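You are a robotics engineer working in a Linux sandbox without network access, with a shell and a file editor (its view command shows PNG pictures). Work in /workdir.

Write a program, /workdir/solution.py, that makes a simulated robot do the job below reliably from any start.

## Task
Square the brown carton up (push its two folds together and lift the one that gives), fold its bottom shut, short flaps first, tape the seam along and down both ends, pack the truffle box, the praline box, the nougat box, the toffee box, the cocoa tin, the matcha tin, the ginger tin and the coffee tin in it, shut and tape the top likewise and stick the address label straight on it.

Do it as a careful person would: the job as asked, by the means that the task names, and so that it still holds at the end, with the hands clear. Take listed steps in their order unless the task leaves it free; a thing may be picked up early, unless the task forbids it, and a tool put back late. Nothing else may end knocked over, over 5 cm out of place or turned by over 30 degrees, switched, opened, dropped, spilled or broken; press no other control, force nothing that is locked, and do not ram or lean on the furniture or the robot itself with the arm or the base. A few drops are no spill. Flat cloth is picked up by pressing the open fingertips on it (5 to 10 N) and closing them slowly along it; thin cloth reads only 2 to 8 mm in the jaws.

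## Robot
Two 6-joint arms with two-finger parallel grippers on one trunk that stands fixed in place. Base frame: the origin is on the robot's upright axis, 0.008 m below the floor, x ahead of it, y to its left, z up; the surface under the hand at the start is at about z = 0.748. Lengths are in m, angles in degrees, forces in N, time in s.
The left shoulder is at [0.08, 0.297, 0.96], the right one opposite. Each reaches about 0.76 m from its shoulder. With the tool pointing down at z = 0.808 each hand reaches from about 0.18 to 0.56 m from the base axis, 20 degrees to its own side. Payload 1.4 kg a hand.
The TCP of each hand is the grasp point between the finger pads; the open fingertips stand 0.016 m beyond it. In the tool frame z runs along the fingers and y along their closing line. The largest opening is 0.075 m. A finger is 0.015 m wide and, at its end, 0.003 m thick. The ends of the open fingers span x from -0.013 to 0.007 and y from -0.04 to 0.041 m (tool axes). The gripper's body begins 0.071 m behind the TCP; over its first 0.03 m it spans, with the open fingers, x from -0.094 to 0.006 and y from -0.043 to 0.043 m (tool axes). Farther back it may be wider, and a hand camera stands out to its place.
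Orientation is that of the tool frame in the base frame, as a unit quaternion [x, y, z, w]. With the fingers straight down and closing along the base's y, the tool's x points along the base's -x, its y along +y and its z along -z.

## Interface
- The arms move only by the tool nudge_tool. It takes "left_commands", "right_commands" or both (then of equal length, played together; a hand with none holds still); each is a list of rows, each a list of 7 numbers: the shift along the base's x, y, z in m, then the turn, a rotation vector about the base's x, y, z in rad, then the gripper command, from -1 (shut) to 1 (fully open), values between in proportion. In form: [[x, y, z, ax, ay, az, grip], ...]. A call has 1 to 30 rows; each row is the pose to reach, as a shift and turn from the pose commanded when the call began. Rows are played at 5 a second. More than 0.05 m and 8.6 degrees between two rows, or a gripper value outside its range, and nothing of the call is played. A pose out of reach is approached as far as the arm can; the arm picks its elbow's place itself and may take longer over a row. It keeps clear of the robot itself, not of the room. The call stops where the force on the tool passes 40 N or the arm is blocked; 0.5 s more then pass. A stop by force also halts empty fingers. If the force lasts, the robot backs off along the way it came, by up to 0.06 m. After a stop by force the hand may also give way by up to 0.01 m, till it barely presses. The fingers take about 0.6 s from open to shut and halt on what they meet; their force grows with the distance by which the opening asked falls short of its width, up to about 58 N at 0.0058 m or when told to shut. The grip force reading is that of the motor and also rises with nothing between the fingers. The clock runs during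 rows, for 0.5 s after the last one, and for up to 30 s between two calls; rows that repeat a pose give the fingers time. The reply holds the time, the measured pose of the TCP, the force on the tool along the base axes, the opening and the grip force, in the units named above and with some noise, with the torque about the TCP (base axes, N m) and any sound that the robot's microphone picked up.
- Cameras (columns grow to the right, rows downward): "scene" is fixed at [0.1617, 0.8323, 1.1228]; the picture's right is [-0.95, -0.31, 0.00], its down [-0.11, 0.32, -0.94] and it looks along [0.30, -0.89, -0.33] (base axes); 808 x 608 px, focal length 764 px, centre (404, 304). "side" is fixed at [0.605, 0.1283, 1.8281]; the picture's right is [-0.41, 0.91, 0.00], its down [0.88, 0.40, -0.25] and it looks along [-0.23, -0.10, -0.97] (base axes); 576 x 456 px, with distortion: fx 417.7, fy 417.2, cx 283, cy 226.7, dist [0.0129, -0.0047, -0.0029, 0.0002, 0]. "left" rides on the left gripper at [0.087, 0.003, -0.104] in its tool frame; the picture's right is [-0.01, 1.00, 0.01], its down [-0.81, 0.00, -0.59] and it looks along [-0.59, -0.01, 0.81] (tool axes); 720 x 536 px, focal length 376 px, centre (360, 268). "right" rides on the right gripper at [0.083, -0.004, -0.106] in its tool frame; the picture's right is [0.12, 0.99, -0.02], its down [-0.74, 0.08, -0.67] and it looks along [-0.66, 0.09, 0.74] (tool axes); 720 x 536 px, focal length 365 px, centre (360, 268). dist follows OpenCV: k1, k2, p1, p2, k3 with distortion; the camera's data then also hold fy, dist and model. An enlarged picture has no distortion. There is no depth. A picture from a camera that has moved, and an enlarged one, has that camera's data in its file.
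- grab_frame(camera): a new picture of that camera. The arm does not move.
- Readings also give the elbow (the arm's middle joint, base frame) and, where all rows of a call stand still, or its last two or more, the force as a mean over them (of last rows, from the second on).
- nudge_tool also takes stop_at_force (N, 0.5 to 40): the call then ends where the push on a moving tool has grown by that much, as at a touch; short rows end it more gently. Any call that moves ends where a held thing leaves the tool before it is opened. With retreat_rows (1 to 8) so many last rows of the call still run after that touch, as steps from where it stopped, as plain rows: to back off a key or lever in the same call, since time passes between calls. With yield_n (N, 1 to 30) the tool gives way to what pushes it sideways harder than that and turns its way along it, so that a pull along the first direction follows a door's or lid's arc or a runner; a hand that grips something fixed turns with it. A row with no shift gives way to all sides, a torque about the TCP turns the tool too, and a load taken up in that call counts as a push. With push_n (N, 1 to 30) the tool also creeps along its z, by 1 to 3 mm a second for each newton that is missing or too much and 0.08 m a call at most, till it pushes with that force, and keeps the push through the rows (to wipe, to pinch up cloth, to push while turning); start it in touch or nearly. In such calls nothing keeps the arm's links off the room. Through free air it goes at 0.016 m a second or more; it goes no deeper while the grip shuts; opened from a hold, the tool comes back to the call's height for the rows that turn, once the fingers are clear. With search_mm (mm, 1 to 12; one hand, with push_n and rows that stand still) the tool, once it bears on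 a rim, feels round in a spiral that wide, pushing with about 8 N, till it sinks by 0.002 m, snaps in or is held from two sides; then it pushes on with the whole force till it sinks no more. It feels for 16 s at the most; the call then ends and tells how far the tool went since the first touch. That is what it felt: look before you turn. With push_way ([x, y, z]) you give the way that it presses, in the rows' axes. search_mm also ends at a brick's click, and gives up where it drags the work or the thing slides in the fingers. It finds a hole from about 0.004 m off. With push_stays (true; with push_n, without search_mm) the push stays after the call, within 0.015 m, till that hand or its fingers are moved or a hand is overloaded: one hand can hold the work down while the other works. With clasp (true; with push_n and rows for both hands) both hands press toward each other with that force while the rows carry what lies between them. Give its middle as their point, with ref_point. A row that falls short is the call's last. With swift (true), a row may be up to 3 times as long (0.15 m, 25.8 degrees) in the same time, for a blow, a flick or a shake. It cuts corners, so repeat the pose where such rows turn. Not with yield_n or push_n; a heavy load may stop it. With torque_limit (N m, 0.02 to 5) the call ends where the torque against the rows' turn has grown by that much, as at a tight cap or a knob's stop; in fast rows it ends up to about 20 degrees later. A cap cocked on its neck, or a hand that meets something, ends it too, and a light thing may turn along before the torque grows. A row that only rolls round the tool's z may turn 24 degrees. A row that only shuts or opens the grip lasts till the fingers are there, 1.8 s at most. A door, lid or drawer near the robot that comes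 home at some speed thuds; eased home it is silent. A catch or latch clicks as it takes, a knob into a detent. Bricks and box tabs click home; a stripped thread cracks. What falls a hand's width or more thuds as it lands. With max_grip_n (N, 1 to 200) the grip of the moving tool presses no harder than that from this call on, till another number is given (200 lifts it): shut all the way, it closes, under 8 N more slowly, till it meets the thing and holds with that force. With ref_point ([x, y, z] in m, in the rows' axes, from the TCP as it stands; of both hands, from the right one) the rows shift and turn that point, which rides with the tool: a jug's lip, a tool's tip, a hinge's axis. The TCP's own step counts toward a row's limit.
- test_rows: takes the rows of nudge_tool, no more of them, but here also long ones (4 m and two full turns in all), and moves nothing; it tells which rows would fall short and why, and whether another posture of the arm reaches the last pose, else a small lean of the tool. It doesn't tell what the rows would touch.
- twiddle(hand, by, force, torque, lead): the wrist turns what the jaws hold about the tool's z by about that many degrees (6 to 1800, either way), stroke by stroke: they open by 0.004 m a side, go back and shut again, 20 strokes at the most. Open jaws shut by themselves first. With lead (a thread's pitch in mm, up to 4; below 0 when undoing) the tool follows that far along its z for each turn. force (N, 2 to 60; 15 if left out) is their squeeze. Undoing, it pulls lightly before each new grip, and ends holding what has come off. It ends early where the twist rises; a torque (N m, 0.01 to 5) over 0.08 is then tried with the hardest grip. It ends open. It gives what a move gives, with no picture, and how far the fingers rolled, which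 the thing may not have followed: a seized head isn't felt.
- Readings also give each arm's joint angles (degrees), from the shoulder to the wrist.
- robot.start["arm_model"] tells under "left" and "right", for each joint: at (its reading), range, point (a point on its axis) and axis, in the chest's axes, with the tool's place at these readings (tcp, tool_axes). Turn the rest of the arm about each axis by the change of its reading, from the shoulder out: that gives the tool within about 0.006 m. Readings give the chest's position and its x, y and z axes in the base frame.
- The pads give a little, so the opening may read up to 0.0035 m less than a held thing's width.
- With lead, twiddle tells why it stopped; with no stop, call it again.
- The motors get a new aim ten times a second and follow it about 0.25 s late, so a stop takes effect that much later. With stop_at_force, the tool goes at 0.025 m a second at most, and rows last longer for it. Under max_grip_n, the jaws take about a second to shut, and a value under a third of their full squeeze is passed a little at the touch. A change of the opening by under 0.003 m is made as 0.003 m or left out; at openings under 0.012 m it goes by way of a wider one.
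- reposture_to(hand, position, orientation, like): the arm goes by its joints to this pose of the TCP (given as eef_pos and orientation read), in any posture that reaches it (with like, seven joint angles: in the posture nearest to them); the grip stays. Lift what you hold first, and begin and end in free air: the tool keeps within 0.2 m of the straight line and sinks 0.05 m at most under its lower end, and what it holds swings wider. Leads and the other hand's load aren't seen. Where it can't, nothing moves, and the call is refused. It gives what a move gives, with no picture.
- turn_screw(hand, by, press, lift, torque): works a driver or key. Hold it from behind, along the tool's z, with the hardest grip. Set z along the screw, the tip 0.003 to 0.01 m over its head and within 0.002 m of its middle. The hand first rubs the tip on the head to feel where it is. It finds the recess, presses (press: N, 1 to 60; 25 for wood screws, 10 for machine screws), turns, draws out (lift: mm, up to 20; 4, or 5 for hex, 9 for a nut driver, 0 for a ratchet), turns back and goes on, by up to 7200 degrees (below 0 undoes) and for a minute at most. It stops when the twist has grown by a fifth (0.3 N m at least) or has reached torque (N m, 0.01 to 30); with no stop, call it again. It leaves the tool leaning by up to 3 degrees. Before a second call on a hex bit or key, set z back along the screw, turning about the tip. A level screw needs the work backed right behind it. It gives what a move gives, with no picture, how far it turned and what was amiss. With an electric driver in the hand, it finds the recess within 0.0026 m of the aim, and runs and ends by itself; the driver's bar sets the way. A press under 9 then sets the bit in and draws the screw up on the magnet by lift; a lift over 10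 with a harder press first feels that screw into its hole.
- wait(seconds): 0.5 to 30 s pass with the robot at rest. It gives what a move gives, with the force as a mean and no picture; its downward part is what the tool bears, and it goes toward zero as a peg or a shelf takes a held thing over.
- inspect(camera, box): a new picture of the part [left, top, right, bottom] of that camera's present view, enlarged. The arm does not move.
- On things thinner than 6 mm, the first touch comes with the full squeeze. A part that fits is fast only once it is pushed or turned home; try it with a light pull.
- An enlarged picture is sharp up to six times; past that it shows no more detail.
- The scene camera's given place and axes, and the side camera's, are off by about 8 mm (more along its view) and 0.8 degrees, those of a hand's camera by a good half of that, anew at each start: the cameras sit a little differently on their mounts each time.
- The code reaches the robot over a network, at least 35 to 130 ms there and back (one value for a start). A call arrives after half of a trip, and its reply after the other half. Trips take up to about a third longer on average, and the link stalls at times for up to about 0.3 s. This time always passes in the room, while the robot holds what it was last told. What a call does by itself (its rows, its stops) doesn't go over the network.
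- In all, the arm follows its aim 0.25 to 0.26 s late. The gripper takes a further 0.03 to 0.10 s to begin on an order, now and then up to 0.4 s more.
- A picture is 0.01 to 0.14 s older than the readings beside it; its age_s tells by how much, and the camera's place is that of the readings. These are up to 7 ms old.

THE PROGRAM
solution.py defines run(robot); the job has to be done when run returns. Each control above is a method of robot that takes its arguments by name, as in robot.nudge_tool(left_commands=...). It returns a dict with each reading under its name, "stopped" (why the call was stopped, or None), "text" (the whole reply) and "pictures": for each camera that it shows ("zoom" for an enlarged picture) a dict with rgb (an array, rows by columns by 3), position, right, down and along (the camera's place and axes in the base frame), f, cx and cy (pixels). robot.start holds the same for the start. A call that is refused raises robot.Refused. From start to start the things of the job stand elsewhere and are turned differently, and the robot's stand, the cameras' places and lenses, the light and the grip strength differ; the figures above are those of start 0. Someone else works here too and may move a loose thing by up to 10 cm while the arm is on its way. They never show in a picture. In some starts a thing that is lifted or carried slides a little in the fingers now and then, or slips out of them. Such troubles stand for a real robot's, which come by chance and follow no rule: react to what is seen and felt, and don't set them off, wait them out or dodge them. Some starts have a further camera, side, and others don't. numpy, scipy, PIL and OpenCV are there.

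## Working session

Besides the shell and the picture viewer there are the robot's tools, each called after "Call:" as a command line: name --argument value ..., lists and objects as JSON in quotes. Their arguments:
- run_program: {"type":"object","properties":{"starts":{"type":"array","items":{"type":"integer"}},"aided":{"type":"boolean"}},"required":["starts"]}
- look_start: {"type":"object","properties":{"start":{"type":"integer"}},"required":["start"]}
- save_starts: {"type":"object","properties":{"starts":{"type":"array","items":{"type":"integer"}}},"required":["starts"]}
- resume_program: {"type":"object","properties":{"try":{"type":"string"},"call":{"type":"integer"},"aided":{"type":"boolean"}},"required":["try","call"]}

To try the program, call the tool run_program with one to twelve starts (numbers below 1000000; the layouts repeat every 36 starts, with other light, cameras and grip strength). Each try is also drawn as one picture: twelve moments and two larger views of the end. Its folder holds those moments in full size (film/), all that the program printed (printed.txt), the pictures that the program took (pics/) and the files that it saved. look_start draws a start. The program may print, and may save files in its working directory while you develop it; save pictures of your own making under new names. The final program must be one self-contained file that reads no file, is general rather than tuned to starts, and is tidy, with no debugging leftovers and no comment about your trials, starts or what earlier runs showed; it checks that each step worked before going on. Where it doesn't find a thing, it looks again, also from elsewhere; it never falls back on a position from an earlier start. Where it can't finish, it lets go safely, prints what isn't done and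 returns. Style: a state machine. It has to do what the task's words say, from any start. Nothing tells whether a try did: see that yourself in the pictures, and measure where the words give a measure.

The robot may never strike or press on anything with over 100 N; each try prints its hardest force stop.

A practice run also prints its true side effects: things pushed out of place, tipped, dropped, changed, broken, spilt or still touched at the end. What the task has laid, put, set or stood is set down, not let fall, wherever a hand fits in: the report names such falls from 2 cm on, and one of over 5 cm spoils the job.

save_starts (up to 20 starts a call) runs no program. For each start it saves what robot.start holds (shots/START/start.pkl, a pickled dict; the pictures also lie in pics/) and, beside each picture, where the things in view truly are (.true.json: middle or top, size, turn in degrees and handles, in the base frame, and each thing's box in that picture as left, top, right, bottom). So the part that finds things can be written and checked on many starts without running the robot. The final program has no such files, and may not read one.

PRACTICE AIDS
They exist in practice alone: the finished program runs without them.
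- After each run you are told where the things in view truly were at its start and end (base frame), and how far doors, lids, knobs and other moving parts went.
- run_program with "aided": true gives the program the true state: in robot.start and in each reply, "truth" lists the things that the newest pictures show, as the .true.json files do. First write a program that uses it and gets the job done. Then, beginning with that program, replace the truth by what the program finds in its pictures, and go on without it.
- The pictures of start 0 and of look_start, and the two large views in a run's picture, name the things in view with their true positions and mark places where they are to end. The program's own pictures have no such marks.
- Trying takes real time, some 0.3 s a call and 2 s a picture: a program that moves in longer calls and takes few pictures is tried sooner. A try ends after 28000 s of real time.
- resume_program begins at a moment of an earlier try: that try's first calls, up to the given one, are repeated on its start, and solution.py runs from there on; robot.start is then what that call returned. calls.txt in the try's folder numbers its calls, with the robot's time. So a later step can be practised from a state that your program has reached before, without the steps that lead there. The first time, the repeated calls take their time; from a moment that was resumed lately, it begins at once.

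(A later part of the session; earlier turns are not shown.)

```bash
cd /workdir && cat src/7_cell.py
```

```text
# ---------------------------------------------------------------- knowing where things are

TABLE_ABOUT = .745


def check(condition, trouble):
    if not condition:
        raise Trouble(trouble)


def spread(Q, first, count):
    """So many postures that differ most from each other, in a short order."""
    chosen = [first]
    for _ in range(count):
        chosen.append(Q[np.min([np.linalg.norm((Q - q) * (1, 1, 1, 1, 1.3, .6), axis=1) for q in chosen], 0).argmax()])
    order = [chosen.pop(0)]
    while chosen:
        order.append(chosen.pop(int(np.argmin([np.abs(q - order[-1]).max() for q in chosen]))))
    return order[1:]


def raised(arm, yaw, lean=0, out=.27, z=1.):
    """A pose well above the table, at a bearing from the arm's base."""
    return Pose(vec(*arm.chain.base[:2], z) + heading(yaw) * out, rot(Z, yaw) @ rot(Y, -lean) @ DOWN)


class Cell(Rig):
    """The robot, with what it has seen of the things around it."""

    def __init__(self, robot):
        super().__init__(robot, robot.start['arm_model'])
        self.goods, self.gun, self.feeder, self.card = all_goods(), Gun('tape gun'), Feeder('label feeder'), Card('card')
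        self.table, self.carton, self.likely, self.unknown = None, None, [], []
        self.views, self.scene_error, self.doubts = [], Pose(), 0
        self.mounts = {arm: View(robot.start['pictures'][arm.name], [], arm).mount for arm in self.arms}

    def loose(self):
        """The things that stand on the table and may be put elsewhere."""
        things = [good for good in self.goods if not good.packed] + [self.gun]
        return [thing for thing in things if thing.pose and thing not in (self.left.held, self.right.held)]

    def fixed(self):
        return [block for thing in (self.table, self.feeder, self.card) if thing.pose for block in thing.blocks()]

    def blocks(self, *without):
        things = [thing for thing in self.loose() + [self.carton] if thing not in without]
        return self.fixed() + self.unknown + [block for thing in things for block in thing.blocks()]

    def look(self, arm=None):
        """A new picture from a hand's camera, or from the scene camera."""
        camera = arm.name if arm else 'scene'
        view = View(self.call('grab_frame', camera=camera)['pictures'][camera], self.arms, arm)
        if not arm:
            view.pose = view.given @ self.scene_error
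        return view

    def screens(self):
        """What may hide the small things."""
        return self.carton.solids() + (self.card.solids(self.card.pose) if self.card.pose else [])

    def peer(self, arm=None):
        """A new picture for finding small things."""
        view = self.look(arm)
        view.hide_behind(self.screens())
        return view

    def viewpoints(self, arm, target, distances, blocks, steep=.5):
        """Postures in which the hand's camera sees a point over its fingers."""
        mount = self.mounts[arm]
        sight = mount.R @ unit(vec(0, -.25, 1))
        R = ATTITUDES[(ATTITUDES @ sight)[:, 2] < -steep]
        P = np.vstack([target - R @ (mount.p + sight * distance) for distance in distances])
        Q, margin = arm.chain.solve_all(P, np.tile(R, (len(distances), 1, 1)))
        Q = Q[margin > 10]
        Q = Q[self.space(arm, blocks, Arm.FULL, bool(self.other(arm).held)).gaps(Q) > .018] if len(Q) else Q
        check(len(Q), f'the {arm.name} hand finds no place to look from')
        return Q

    def aim_camera(self, arm, target, cost):
        """Bring a hand to the posture of least cost from which it sees a point."""
        self.move(arm, arm.chain.pose(min(self.viewpoints(arm, target, (.22, .3), self.blocks()), key=cost)), Arm.FULL)

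    def overview(self):
        """Pictures of the whole table."""
        views, low = [], [Block(Pose((.6, 0, TABLE_ABOUT)), (.45, .9, .11))]
        for how in [(yaw, 0, .3, 1.) for yaw in (35, 0, -35)] + [(yaw, 15, .32, 1.08) for yaw in (-30, -5, 25)]:
            self.travel({arm: raised(arm, *how) for arm in self.arms}, low, Arm.FULL)
            views += [self.look(arm) for arm in self.arms]
        return views + [self.look()], low

    def calibrate(self):
        """Find the flat carton, look at it from many postures and work out the errors of arms and cameras from that."""
        views, low = self.overview()
        brown, sheet = votes(views, BROWN, TABLE_ABOUT), oblong(-1, 1, -1, 1) * (LONG + SHORT, WALL + 2 * FLAP) / 2
        place, yaw, score = seek([(brown, filled(sheet * .95), 1), (brown, border(sheet * 1.12), -.5)], range(-150, -29, 3))
        check(score > .5, 'the flat carton is not in sight')
        low += [Block(Pose((place[0] + .37, 0, .9)), (.2, .6, .17)), Block(Pose((.5, place[1] * .7, 1)), (.5, .015, .5))]
        tours = [spread(self.viewpoints(arm, place + vec(0, arm.side * .06, TABLE_ABOUT), (.26, .31, .36), low, .55), arm.q, 8)
                 for arm in self.arms]
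        for postures in zip(*tours):
            self.travel({arm: arm.chain.pose(q) for arm, q in zip(self.arms, postures)}, low[:2])
            views += [self.look(arm) for arm in self.arms]

        def cameras(x):
            errors = dict(zip(self.arms, x[4:34].reshape(2, -1)))
            return [v.arm.camera(v.read_q, v.mount, errors[v.arm]) if v.arm else v.given @ twist(x[34:]) for v in views]

        flat_carton, doubt = Carton(corner=2), np.r_[np.radians([1, .7, .7, 2, 2, 3]), np.repeat([.007, .004, .007], 3)]
        fit = Fit(lambda x: flat_carton.placed(x[:3], x[3], True).solids(), np.r_[place[:2], TABLE_ABOUT, yaw, np.zeros(36)],
                  np.r_[.03, .03, .015, 5, doubt, doubt, .006, .006, [.012] * 4], views, (45, 30, 18, 10, 6, 4, 3), 16, cameras)
        check(fit.share > .5, 'the pictures of the flat carton do not agree')
        for arm, errors in zip(self.arms, fit.x[4:34].reshape(2, -1)):
            arm.calibrate(errors)
        for view, pose in zip(views, cameras(fit.x)):
            view.pose = pose
        self.scene_error, self.carton = twist(fit.x[34:]), flat_carton.placed(fit.x[:3], fit.x[3], True)
        self.table = Table(views, fit.x[2])
        return views

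    def in_sight(self, views, height):
        """The cells of the table over which two pictures show this height."""
        points = CELLS + Z * (self.table.z + height)
        return (self.table.inside(CELLS) > -.03) & (sum(view.shows(points, view.project(points)) for view in views) > min(len(views) - 1, 1))

    def find(self, thing, views, allowed=True):
        """Seek a thing on the table. A good is sought where nothing else stands."""
        allowed = allowed & (self.table.inside(CELLS) > -.03)
        if isinstance(thing, Good):
            allowed &= self.in_sight(views, .02)
            for block in [block for other in self.loose() if other.name != thing.name for block in other.blocks()]:
                allowed &= block.distance(CELLS + Z * (self.table.z + .02)) > .012
        return thing.find(views, self.table.z, allowed)

    def tour(self, arm, target):
        """Pictures of a point from four sides."""
        for q in spread(self.viewpoints(arm, target, (.32, .4), self.blocks()), arm.q, 4):
            self.move(arm, arm.chain.pose(q), Arm.FULL)
            yield self.peer(arm)

    def review_goods(self):
        """Look the goods over, and follow those that have got elsewhere."""
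        goods, self.unknown = [thing for thing in self.loose() if thing is not self.gun], []
        views = [*self.tour(self.left, np.mean([good.pose.p for good in goods], 0)), self.peer()] if goods else []
        for good in goods:
            trial, near = copy(good), np.linalg.norm((CELLS - good.pose.p)[..., :2], axis=2) < .14
            if (trial.refine(views, good.pose) or self.find(trial, views, near)) and norm(trial.pose.p - good.pose.p) > .01:
                good.pose, good.lying = trial.pose, trial.lying

    def search(self, thing, arm, around):
        """Look for a thing from several sides, around a point and then on toward the carton."""
        views = []
        for target in np.linspace(around, self.carton.foot, 3, endpoint=False):
            for view in self.tour(arm, target):
                views += [view] if views else [view, self.peer()]
                if len(views) > 2 and self.find(thing, views):
                    return
            thing.upset = True
        raise Trouble(f'the {thing.name} is not to be found')

    def relocate(self, thing, arm, guess):
        """Measure a thing from a hand, and search for it if it is not near a guess. Tells whether it was."""
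        thing.pose = guess
        there = thing.refine([self.peer(arm)], guess)
        if not there:
            self.search(thing, arm, guess.p)
        return there

    def confirm(self, thing, arm):
        """Measure a thing from the hand that is about to take it. Returns how it lies against where it was thought to."""
        thought = thing.pose
        check(self.relocate(thing, arm, thought), f'the {thing.name} was not where it had been')
        check(norm(thing.pose.p - thought.p) < .015 and angle(thing.pose.R, thought.R) < 12, f'the {thing.name} has shifted')
        return thing.pose @ thought.inv()

    def fit_carton(self, views, guess, handicap=0.):
        """How well the pictures bear out a carton near a guess (over 1 where they do), that carton and the cameras' places."""
        def carton(x):
            return guess.changed(None, x[4], **dict(zip(guess.folds, x[5:]))).placed(x[:3], x[3], guess.lying)

        fit = Fit(lambda x: carton(x).solids(), [*guess.middle[:2], self.table.z, guess.pose.yaw, guess.corner, *guess.folds.values()],
                  [.02, .02, .002, 8, .01 if guess.closed else 12, 6, 6, 6, 6], views, (36, 24, 16, 10, 6, 4, 3))
        return fit.overlap(BROWN) + .4 * fit.share - handicap, carton(fit.x), fit.cameras

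    def seek_carton(self, views, carton):
        """Guesses of such a carton anywhere on the table, standing or lying."""
        rigid, guesses = carton.closed or min(carton.folds.values()) > 45, []
        for lying, corner in ((False, 90), (True, 90))[:1 + carton.closed] if rigid else ((False, 80), (True, 75), (True, 35), (True, 3)):
            model = carton.changed(None, corner).placed(vec(0, 0, 0), 0, lying)
            high = model.points().max(0)
            brown, outline = votes(views, BROWN, self.table.z + high[2] * .6), oblong(-1, 1, -1, 1) * high[:2]
            probes, allowed = [(brown, filled(outline * .85), 1), (brown, border(outline * 1.2), -.5)], self.in_sight(views, high[2] * .6)
            for yaws in np.arange(-180, 0, 6).reshape(5 if corner > 45 else 3, -1):
                place, yaw, _ = seek(probes, yaws, allowed)
                guesses.append(model.placed(place + Z * self.table.z, carton.pose.yaw + wrap(yaw - carton.pose.yaw, 180), lying))
        return guesses

    def best_carton(self, views, guesses):
        """The best fit from these guesses. While none is good, the carton is tried turned, and sought elsewhere."""
        def best(cartons, *fits, handicap=0.):
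            return max([*fits, *(self.fit_carton(views, carton, handicap) for carton in cartons)], key=lambda fit: fit[0])

        def turned(carton):
            return [carton.placed(carton.foot, carton.pose.yaw + turn, carton.lying) for turn in (0, -25, 25, -50, 50)]

        def elsewhere():
            return [carton for kind in {guess.closed: guess for guess in guesses[::-1]}.values() for carton in self.seek_carton(views, kind)]

        fit = best(guesses)
        for more in (lambda: turned(guesses[0]), elsewhere, lambda: turned(fit[1])):
            if fit[0] < 1.13:
                fit = best(more(), fit)
        for side in fit[1].folds:
            low, high = np.percentile([guess.folds[side] for guess in guesses], (0, 100))
            if high - low > 10:
                fit = best([fit[1].changed(**{side: fold}) for fold in np.arange(low, min(high - 5, 65), 14)], fit, handicap=.04)
        return fit

    def see_carton(self, *others):
        """Look at the carton from both sides and measure it, beginning at the thought state and at other likely ones.

        A poorer fit will do where it agrees with the one before, from other pictures.
        """
        carton, arms = self.carton, [arm for arm in self.arms if not arm.held]
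        for outward, *enough in ((-5, 1.04, 1.04), (20, 1, .95), (5, .97, .88)):
            target, halos, goals = carton.points().mean(0), [guess.halo() for guess in (carton, *others)], {}
            blocks = self.blocks() + halos[:1] + [Block(Pose((.5, np.clip(target[1], -.08, .08), 1)), (.5, .03, .5))]
            for arm in arms:
                Q, usual = self.viewpoints(arm, target, (.36, .42), blocks), arm.solve(raised(arm, arm.side * outward, 20, .3, 1.1))[0]
                goals[arm] = arm.chain.pose(Q[np.linalg.norm((Q - usual) * (2, 1, 1, 1, 1, .5), axis=1).argmin()])
            self.travel(goals, self.blocks(), Arm.FULL, shunned=halos)
            *_, scene = views = [self.look(arm) for arm in arms] + [self.look()]
            scene.doubt = scene.doubt * (1 + len(arms))
            before, (quality, carton, cameras) = carton, self.best_carton(views, list(dict.fromkeys((self.carton, carton, *others))))
            if quality > enough[bool(np.abs(carton.points() - before.points()).max() < .01)]:
                self.carton, self.views, self.scene_error = carton, views, scene.given.inv() @ cameras[scene]
                scene.pose = cameras[scene]
                return carton
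        raise Trouble('the carton is not to be made out')

    def confirm_carton(self, hand=None, within=.016):
        """With the hands where they are, make sure that the carton has stayed in its place. Returns it as one of them sees it.

        A difference that comes again after a new measurement lies with the cameras, so more is allowed then.
        """
        views = {arm: self.look(arm) for arm in (*self.arms, None) if not arm or arm.held is not self.gun}
        quality, carton, cameras = self.fit_carton(list(views.values()), self.carton)
        if quality < .95 - .07 * self.doubts or np.abs(carton.points() - self.carton.points())[:, :2].max() > within + .006 * self.doubts:
            self.doubts += 1
            raise Trouble('the carton has shifted')
        self.doubts, carton = 0, carton.changed(views[hand].pose @ cameras[views[hand]].inv() @ carton.pose)
        return carton.placed(vec(*carton.foot[:2], self.table.z), carton.pose.yaw, carton.lying)

    def move(self, arm, pose, opening=None, swept=None):
        """Bring one hand to a pose. The other one makes way if it is idle. The gun may sag, so it passes the feeder high up."""
        other, goals = self.other(arm), {arm: pose}
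        swept = swept or arm.balls(arm.solve(pose)[0], arm.hand(opening))
        if not other.busy and gap_between(swept, other.balls())[0] < .02:
            goals[other] = raised(other, other.side * 35)
        sag = [Block(block.pose + Z * .08, block.half) for block in self.feeder.blocks()] if arm.held is self.gun else []
        self.travel(goals, self.blocks(), {arm: opening}, shunned=sag)

    def approach(self, *steps, opening=None):
        """Bring hands to where their steps begin."""
        if len(steps) == 1:
            self.move(steps[0].arm, steps[0].aims[0].pose, opening, steps[0].swept)
        else:
            self.travel({step.arm: step.aims[0].pose for step in steps}, self.blocks(), opening)
        self.settle(*(step.arm for step in steps))
```

```bash
cd /workdir && sed -n '/^class Solid/,$p' src/3_see.py; cat dev/resurvey.py; cat runs/133_start635/printed.txt
```

```text
class Solid:
    """A prism: a convex outline (anticlockwise in the pose's xy) between two heights. A fluted one has a cut edge on top."""

    def __init__(self, pose, outline, low, high, colour=None, fluted=False):
        self.n, self.colour, self.fluted = len(outline), colour, fluted
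        corners = np.empty((2, self.n, 3))
        corners[..., :2], corners[0, :, 2], corners[1, :, 2] = outline, low, high
        self.corners, self.up = pose @ corners.reshape(-1, 3), pose.R[:, 2]

    @cached_property
    def faces(self):
        """Outward normals and offsets of the sides, then of the bottom and the top."""
        low = self.corners[:self.n]
        normals = np.cross(np.roll(low, -1, 0) - low, self.up)
        normals = np.vstack([normals / np.linalg.norm(normals, axis=1)[:, None], -self.up, self.up])
        return normals, (normals * np.vstack([low, low[0], self.corners[self.n]])).sum(1)

    def rim(self, eye):
        """Pairs of corners between a face that the eye sees and one that it doesn't."""
        normals, offsets = self.faces
        seen, n = normals @ eye > offsets, self.n
        pairs = [(i, i + n) for i in range(n) if seen[i] != seen[i - 1]]
        return pairs + [(i + k * n, (i + 1) % n + k * n) for k in (0, 1) for i in range(n) if seen[i] != seen[n + k]]

    def met(self, eye, rays):
        """How far along each ray it is met (infinite for a miss)."""
        normals, offsets = self.faces
        slope = rays @ normals.T
        t = (offsets - normals @ eye) / np.where(np.abs(slope) < 1e-9, 1e-9, slope)
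        enter, leave = np.where(slope < 0, t, 0).max(-1), np.where(slope < 0, np.inf, t).min(-1)
        return np.where(enter < leave, enter, np.inf)


class Marks:
    """Points on the outlines and cut edges of solids, as far as a camera sees them."""

    def __init__(self, solids, view, pose, step):
        self.solids, self.view = solids, view
        corners, first, lines = np.vstack([s.corners for s in solids]), 0, []
        for k, solid in enumerate(solids):
            if solid.colour:
                lines += [(first + i, first + i, first + j, first + j, k, 0) for i, j in solid.rim(pose.p)]
            if solid.fluted and unit(pose.p - solid.corners[4]) @ solid.up > .2:
                lines.append((first + 4, first + 5, first + 6, first + 7, k, 1))
            first += len(solid.corners)
        lines = np.array(lines, int).reshape(-1, 6)
        p, q = corners[lines[:, :2]].mean(1), corners[lines[:, 2:4]].mean(1)
        length = np.linalg.norm(q - p, axis=1)
        counts = np.clip(length * view.f / np.linalg.norm((p + q) / 2 - pose.p, axis=1) / step + .5, 0, 40).astype(int)
        line = np.repeat(np.arange(len(lines)), counts)
        share = (np.arange(len(line)) - (np.cumsum(counts) - counts)[line] + .5) / counts[line]
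        self.ends, self.weights = lines[line, :4], np.column_stack([1 - share, 1 - share, share, share]) / 2
        points, owners, fluted = self.points(corners), lines[line, 4], lines[line, 5] > 0
        pixels, depth = view.project(points, pose), (points - pose.p) @ pose.R[:, 2]
        along = view.project(points + ((q - p) / length[:, None])[line] * .001, pose) - pixels
        normals = along[:, ::-1] * (1, -1) / (np.linalg.norm(along, axis=1)[:, None] + 1e-9)
        inward = view.project(np.array([s.corners.mean(0) for s in solids])[owners] * .02 + points * .98, pose)
        normals *= np.where(((pixels - inward) * normals).sum(1) < 0, -1, 1)[:, None]
        keep, rays = view.shows(points, pixels), view.rays(np.stack([pixels, pixels + normals * 1.2]), pose)
        for solid in solids:
            straight, beside = solid.met(pose.p, rays)
            alike = np.array([s.colour is solid.colour for s in solids])[owners]
            keep &= (straight > depth - .003) & (np.isinf(beside) | ~alike | fluted)
        self.ends, self.weights, self.pixels, self.normals, self.owners, self.fluted, self.depth = (
            k[keep] for k in (self.ends, self.weights, pixels, normals, owners, fluted, depth))

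    def points(self, corners):
        return (corners[self.ends] * self.weights[..., None]).sum(1)

    def offsets(self, reach):
        """How far along each normal the picture has that edge, and how plainly (0 to 1)."""
        view, fluted, span = self.view, self.fluted, int(np.clip(reach / 2, 3, 8))
        steps = np.arange(-reach - span - 1, reach + span + 2)
        lines = self.pixels[:, None] + self.normals[:, None] * steps[:, None]
        rgb, response = view.colours(lines), np.zeros(lines.shape[:2], np.float32)
        kernel = np.sign(np.arange(span, -span - 1, -1.))[None] / (2 * span)
        for colour in {self.solids[k].colour for k in set(self.owners[~fluted])}:
            mine = np.array([s.colour is colour for s in self.solids])[self.owners] & ~fluted
            response[mine] = cv2.filter2D(colour.likeness(rgb[mine]), -1, kernel) * 2 - .7
        if fluted.any():
            across = self.normals[fluted, None, None, ::-1] * (1, -1) * view.f / self.depth[fluted, None, None, None]
            band = view.colours(lines[fluted][:, :, None] + across * np.linspace(-.006, .006, 13)[:, None])
            light = band.max(-1)
            ripple = np.abs(np.diff(light, axis=2)).mean(2) / (light.mean(2) + .1) * (BROWN.likeness(band.mean(2)) > -.2)
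            response[fluted] = np.tanh(cv2.GaussianBlur(ripple, (0, 1), 1.5) * 6) * 1.3 - .3
        i = (response - .3 * (steps / reach) ** 2 - 9 * (np.abs(steps) > reach)).argmax(1)
        rows, near = np.arange(len(i))[:, None], np.clip(i[:, None] + np.arange(-2, 3), 1, len(steps) - 2)
        slope = np.linalg.norm(np.diff(rgb, axis=1), axis=2)
        peak = np.where(fluted[:, None], response[rows, near], (slope[:, 1:] + slope[:, :-1])[rows, near - 1])
        peak = (peak - peak.min(1)[:, None]) ** 2 + 1e-9
        return (steps[near] * peak).sum(1) / peak.sum(1), np.clip(response[rows[:, 0], i] * 1.5, 0, 1)


class Fit:
    """Adjusts a shape's numbers, and each camera within its doubt, until the shape's edges lie on the pictures'."""

    def __init__(self, shape, guess, doubt, views, reaches=(28, 18, 12, 8, 5, 4, 3), step=9, cameras=None):
        n, cameras = len(guess), cameras or (lambda x: [view.pose for view in views])
        start, doubt = np.r_[guess, np.zeros(6 * len(views))], np.concatenate([doubt] + [v.doubt for v in views])
        x = start.copy()
        for reach in reaches:
            solids, poses = shape(x[:n]), cameras(x[:n])
            corners = np.vstack([s.corners for s in solids])
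            varied = [(np.vstack([s.corners for s in shape(y)]), cameras(y)) for y in x[:n] + np.diag(doubt[:n]) * .01]
            J, miss, trust, self.found = [np.zeros((0, len(x)))], [[]], [[]], []
            for k, view in enumerate(views):
                own = slice(n + 6 * k, n + 6 * k + 6)
                slip = twist(x[own])
                marks = Marks(solids, view, poses[k] @ slip, step)
                if not len(marks.pixels):
                    continue
                offset, plain = marks.offsets(reach)
                points, rows = marks.points(corners), np.zeros((len(offset), len(x)))
                shifted = [view.project(marks.points(c), p[k] @ slip) for c, p in varied]
                shifted += [view.project(points, poses[k] @ twist(y)) for y in x[own] + np.diag(view.doubt) * .01]
                rows[:, np.r_[:n, own]] = (((np.array(shifted) - marks.pixels) * marks.normals).sum(2) * 100).T
                J, miss, trust = J + [rows], miss + [offset], trust + [plain]
                self.found.append((marks, offset, plain))
            J, miss, trust = np.vstack(J), np.concatenate(miss), np.concatenate(trust)
            change = np.zeros(len(x))
            for width in reach * np.array([1, .6, .4, .3, .25, .25]):
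                weighed = J.T * (trust / (1 + ((miss - J @ change) / width) ** 2) ** 2 / (1 + width) ** 2 / 3)
                change = np.linalg.solve(weighed @ J + np.eye(len(x)), weighed @ miss + (start - x) / doubt)
            x += change * doubt
        agree = trust * (np.abs(miss - J @ change) < 1.5)
        self.x, self.count, self.share = x[:n], float(agree.sum()), float(agree.sum() / max(len(agree), 1))
        self.solids = shape(self.x)
        self.cameras = {view: pose @ twist(slip) for view, pose, slip in zip(views, cameras(self.x), x[n:].reshape(-1, 6))}

    def overlap(self, colour):
        """1 if the shape has this colour all over and nothing right beside it has, else less by the share that differs."""
        wrong, area = 0, 0
        for view, pose in self.cameras.items():
            pixels = view.lattice()[::2, ::2]
            rays = view.rays(pixels, pose)
            far = np.min([solid.met(pose.p, rays) for solid in self.solids], 0) * np.linalg.norm(rays, axis=2)
            seen, inside, alike = view.covered[::2, ::2] > np.minimum(far, 2), np.isfinite(far), colour.likeness(view.colours(pixels))
            beside = (cv2.dilate(inside.astype(np.uint8), np.ones((7, 7))) > 0) & ~inside
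            wrong, area = wrong + (seen & (inside & (alike < -.5) | beside & (alike > .6))).sum(), area + (seen & inside).sum()
        return (area - wrong) / (area + 5)
"""Replay the survey on saved pictures, optionally with another exposure."""
from dry import *
class Replay(Job):
    def __init__(s,run,gains={}):
        d='/workdir/runs/%s_start%s/'%tuple(run.split('_')); old=state(run,int(open(d+'index.txt').readline().split()[0]))
        s.__dict__.update(old.__dict__); s.old={t.name:t.pose for t in (old.card,old.feeder,old.gun,*old.goods)}; s.old_table=old.table
        s.goods, s.gun, s.feeder, s.card = all_goods(), Gun('tape gun'), Feeder('label feeder'), Card('card')
        s.run_name,s.gains,s.scene_error,s.missing=run,gains,Pose(),[]
        for a in s.arms: a.calibrate(np.zeros(15))
        s.names=sorted((f[:-4] for f in os.listdir(d+'v')),key=lambda k:int(k[:-1]))
    def travel(s,*a,**k): pass
    def search(s,t,*a): s.missing.append(t.name)
    def look(s,arm=None):
        key=arm.name[0] if arm else 's'; k=[k for k in s.names if k[-1]==key][0]; s.names.remove(k); v=view(s.run_name,k); v.arm=arm
        if key in s.gains: v.rgb=np.clip(v.rgb*s.gains[key],0,255).astype(np.uint8)
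        v.gain,v.glares=v.balance(); return v
def resurvey(run,levels={}):
    g={k:l*view(run,{'l':'5l','r':'6r','s':'19s'}[k]).gain[1] for k,l in levels.items()}
    j=Replay(run,g)
    try: j.survey()
    except Trouble as e: print(run,levels,'FAIL',e); return j
    T=j.old if j.old['tape gun'] else {k:flat(t['centre'],t['yaw']) for k,t in true_of(int(run.split('_')[1])).items() if 'centre' in t and 'yaw' in t}
    out=[]
    for t in (j.card,j.feeder,j.gun,*j.goods):
        o=T.get(t.name)
        if not t.pose: out.append('NO '+t.name)
        elif not o: out.append('%s at %s %.0f'%(t.name,mm(t.pose.p),t.pose.yaw))
        elif norm((t.pose.p-o.p)[:2])>.005 or (not isinstance(t,Good) and abs(wrap(t.pose.yaw-o.yaw))>3): out.append('%s %s %.0f'%(t.name,mm((t.pose.p-o.p)[:2]),wrap(t.pose.yaw-o.yaw)))
    print(run,levels,'table',mm(j.table.pose.p-(j.old_table.pose.p if j.old_table else 0)),round(j.table.pose.yaw),out,flush=True); return j
prepare: the truffle box was not where it had been
prepare: the truffle box has shifted
prepare: something lies where the truffle box is to go
square: the carton has shifted
square: the carton has shifted
square: the carton has shifted
square: the carton has shifted
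square: the carton has shifted
stand: the carton has shifted
stand: the carton has shifted
stand: there is no room to put the cocoa tin aside
stand: there is no room to put the cocoa tin aside
stand: the cocoa tin was not where it had been
stand: there is no room to put the cocoa tin aside
stand: there is no room to put the cocoa tin aside
stand: there is no room to put the cocoa tin aside
stand: there is no room to put the cocoa tin aside
Not done: squaring the carton, folding its bottom, taping its bottom, packing the goods, folding its top, taping its top, sticking the label on.
```

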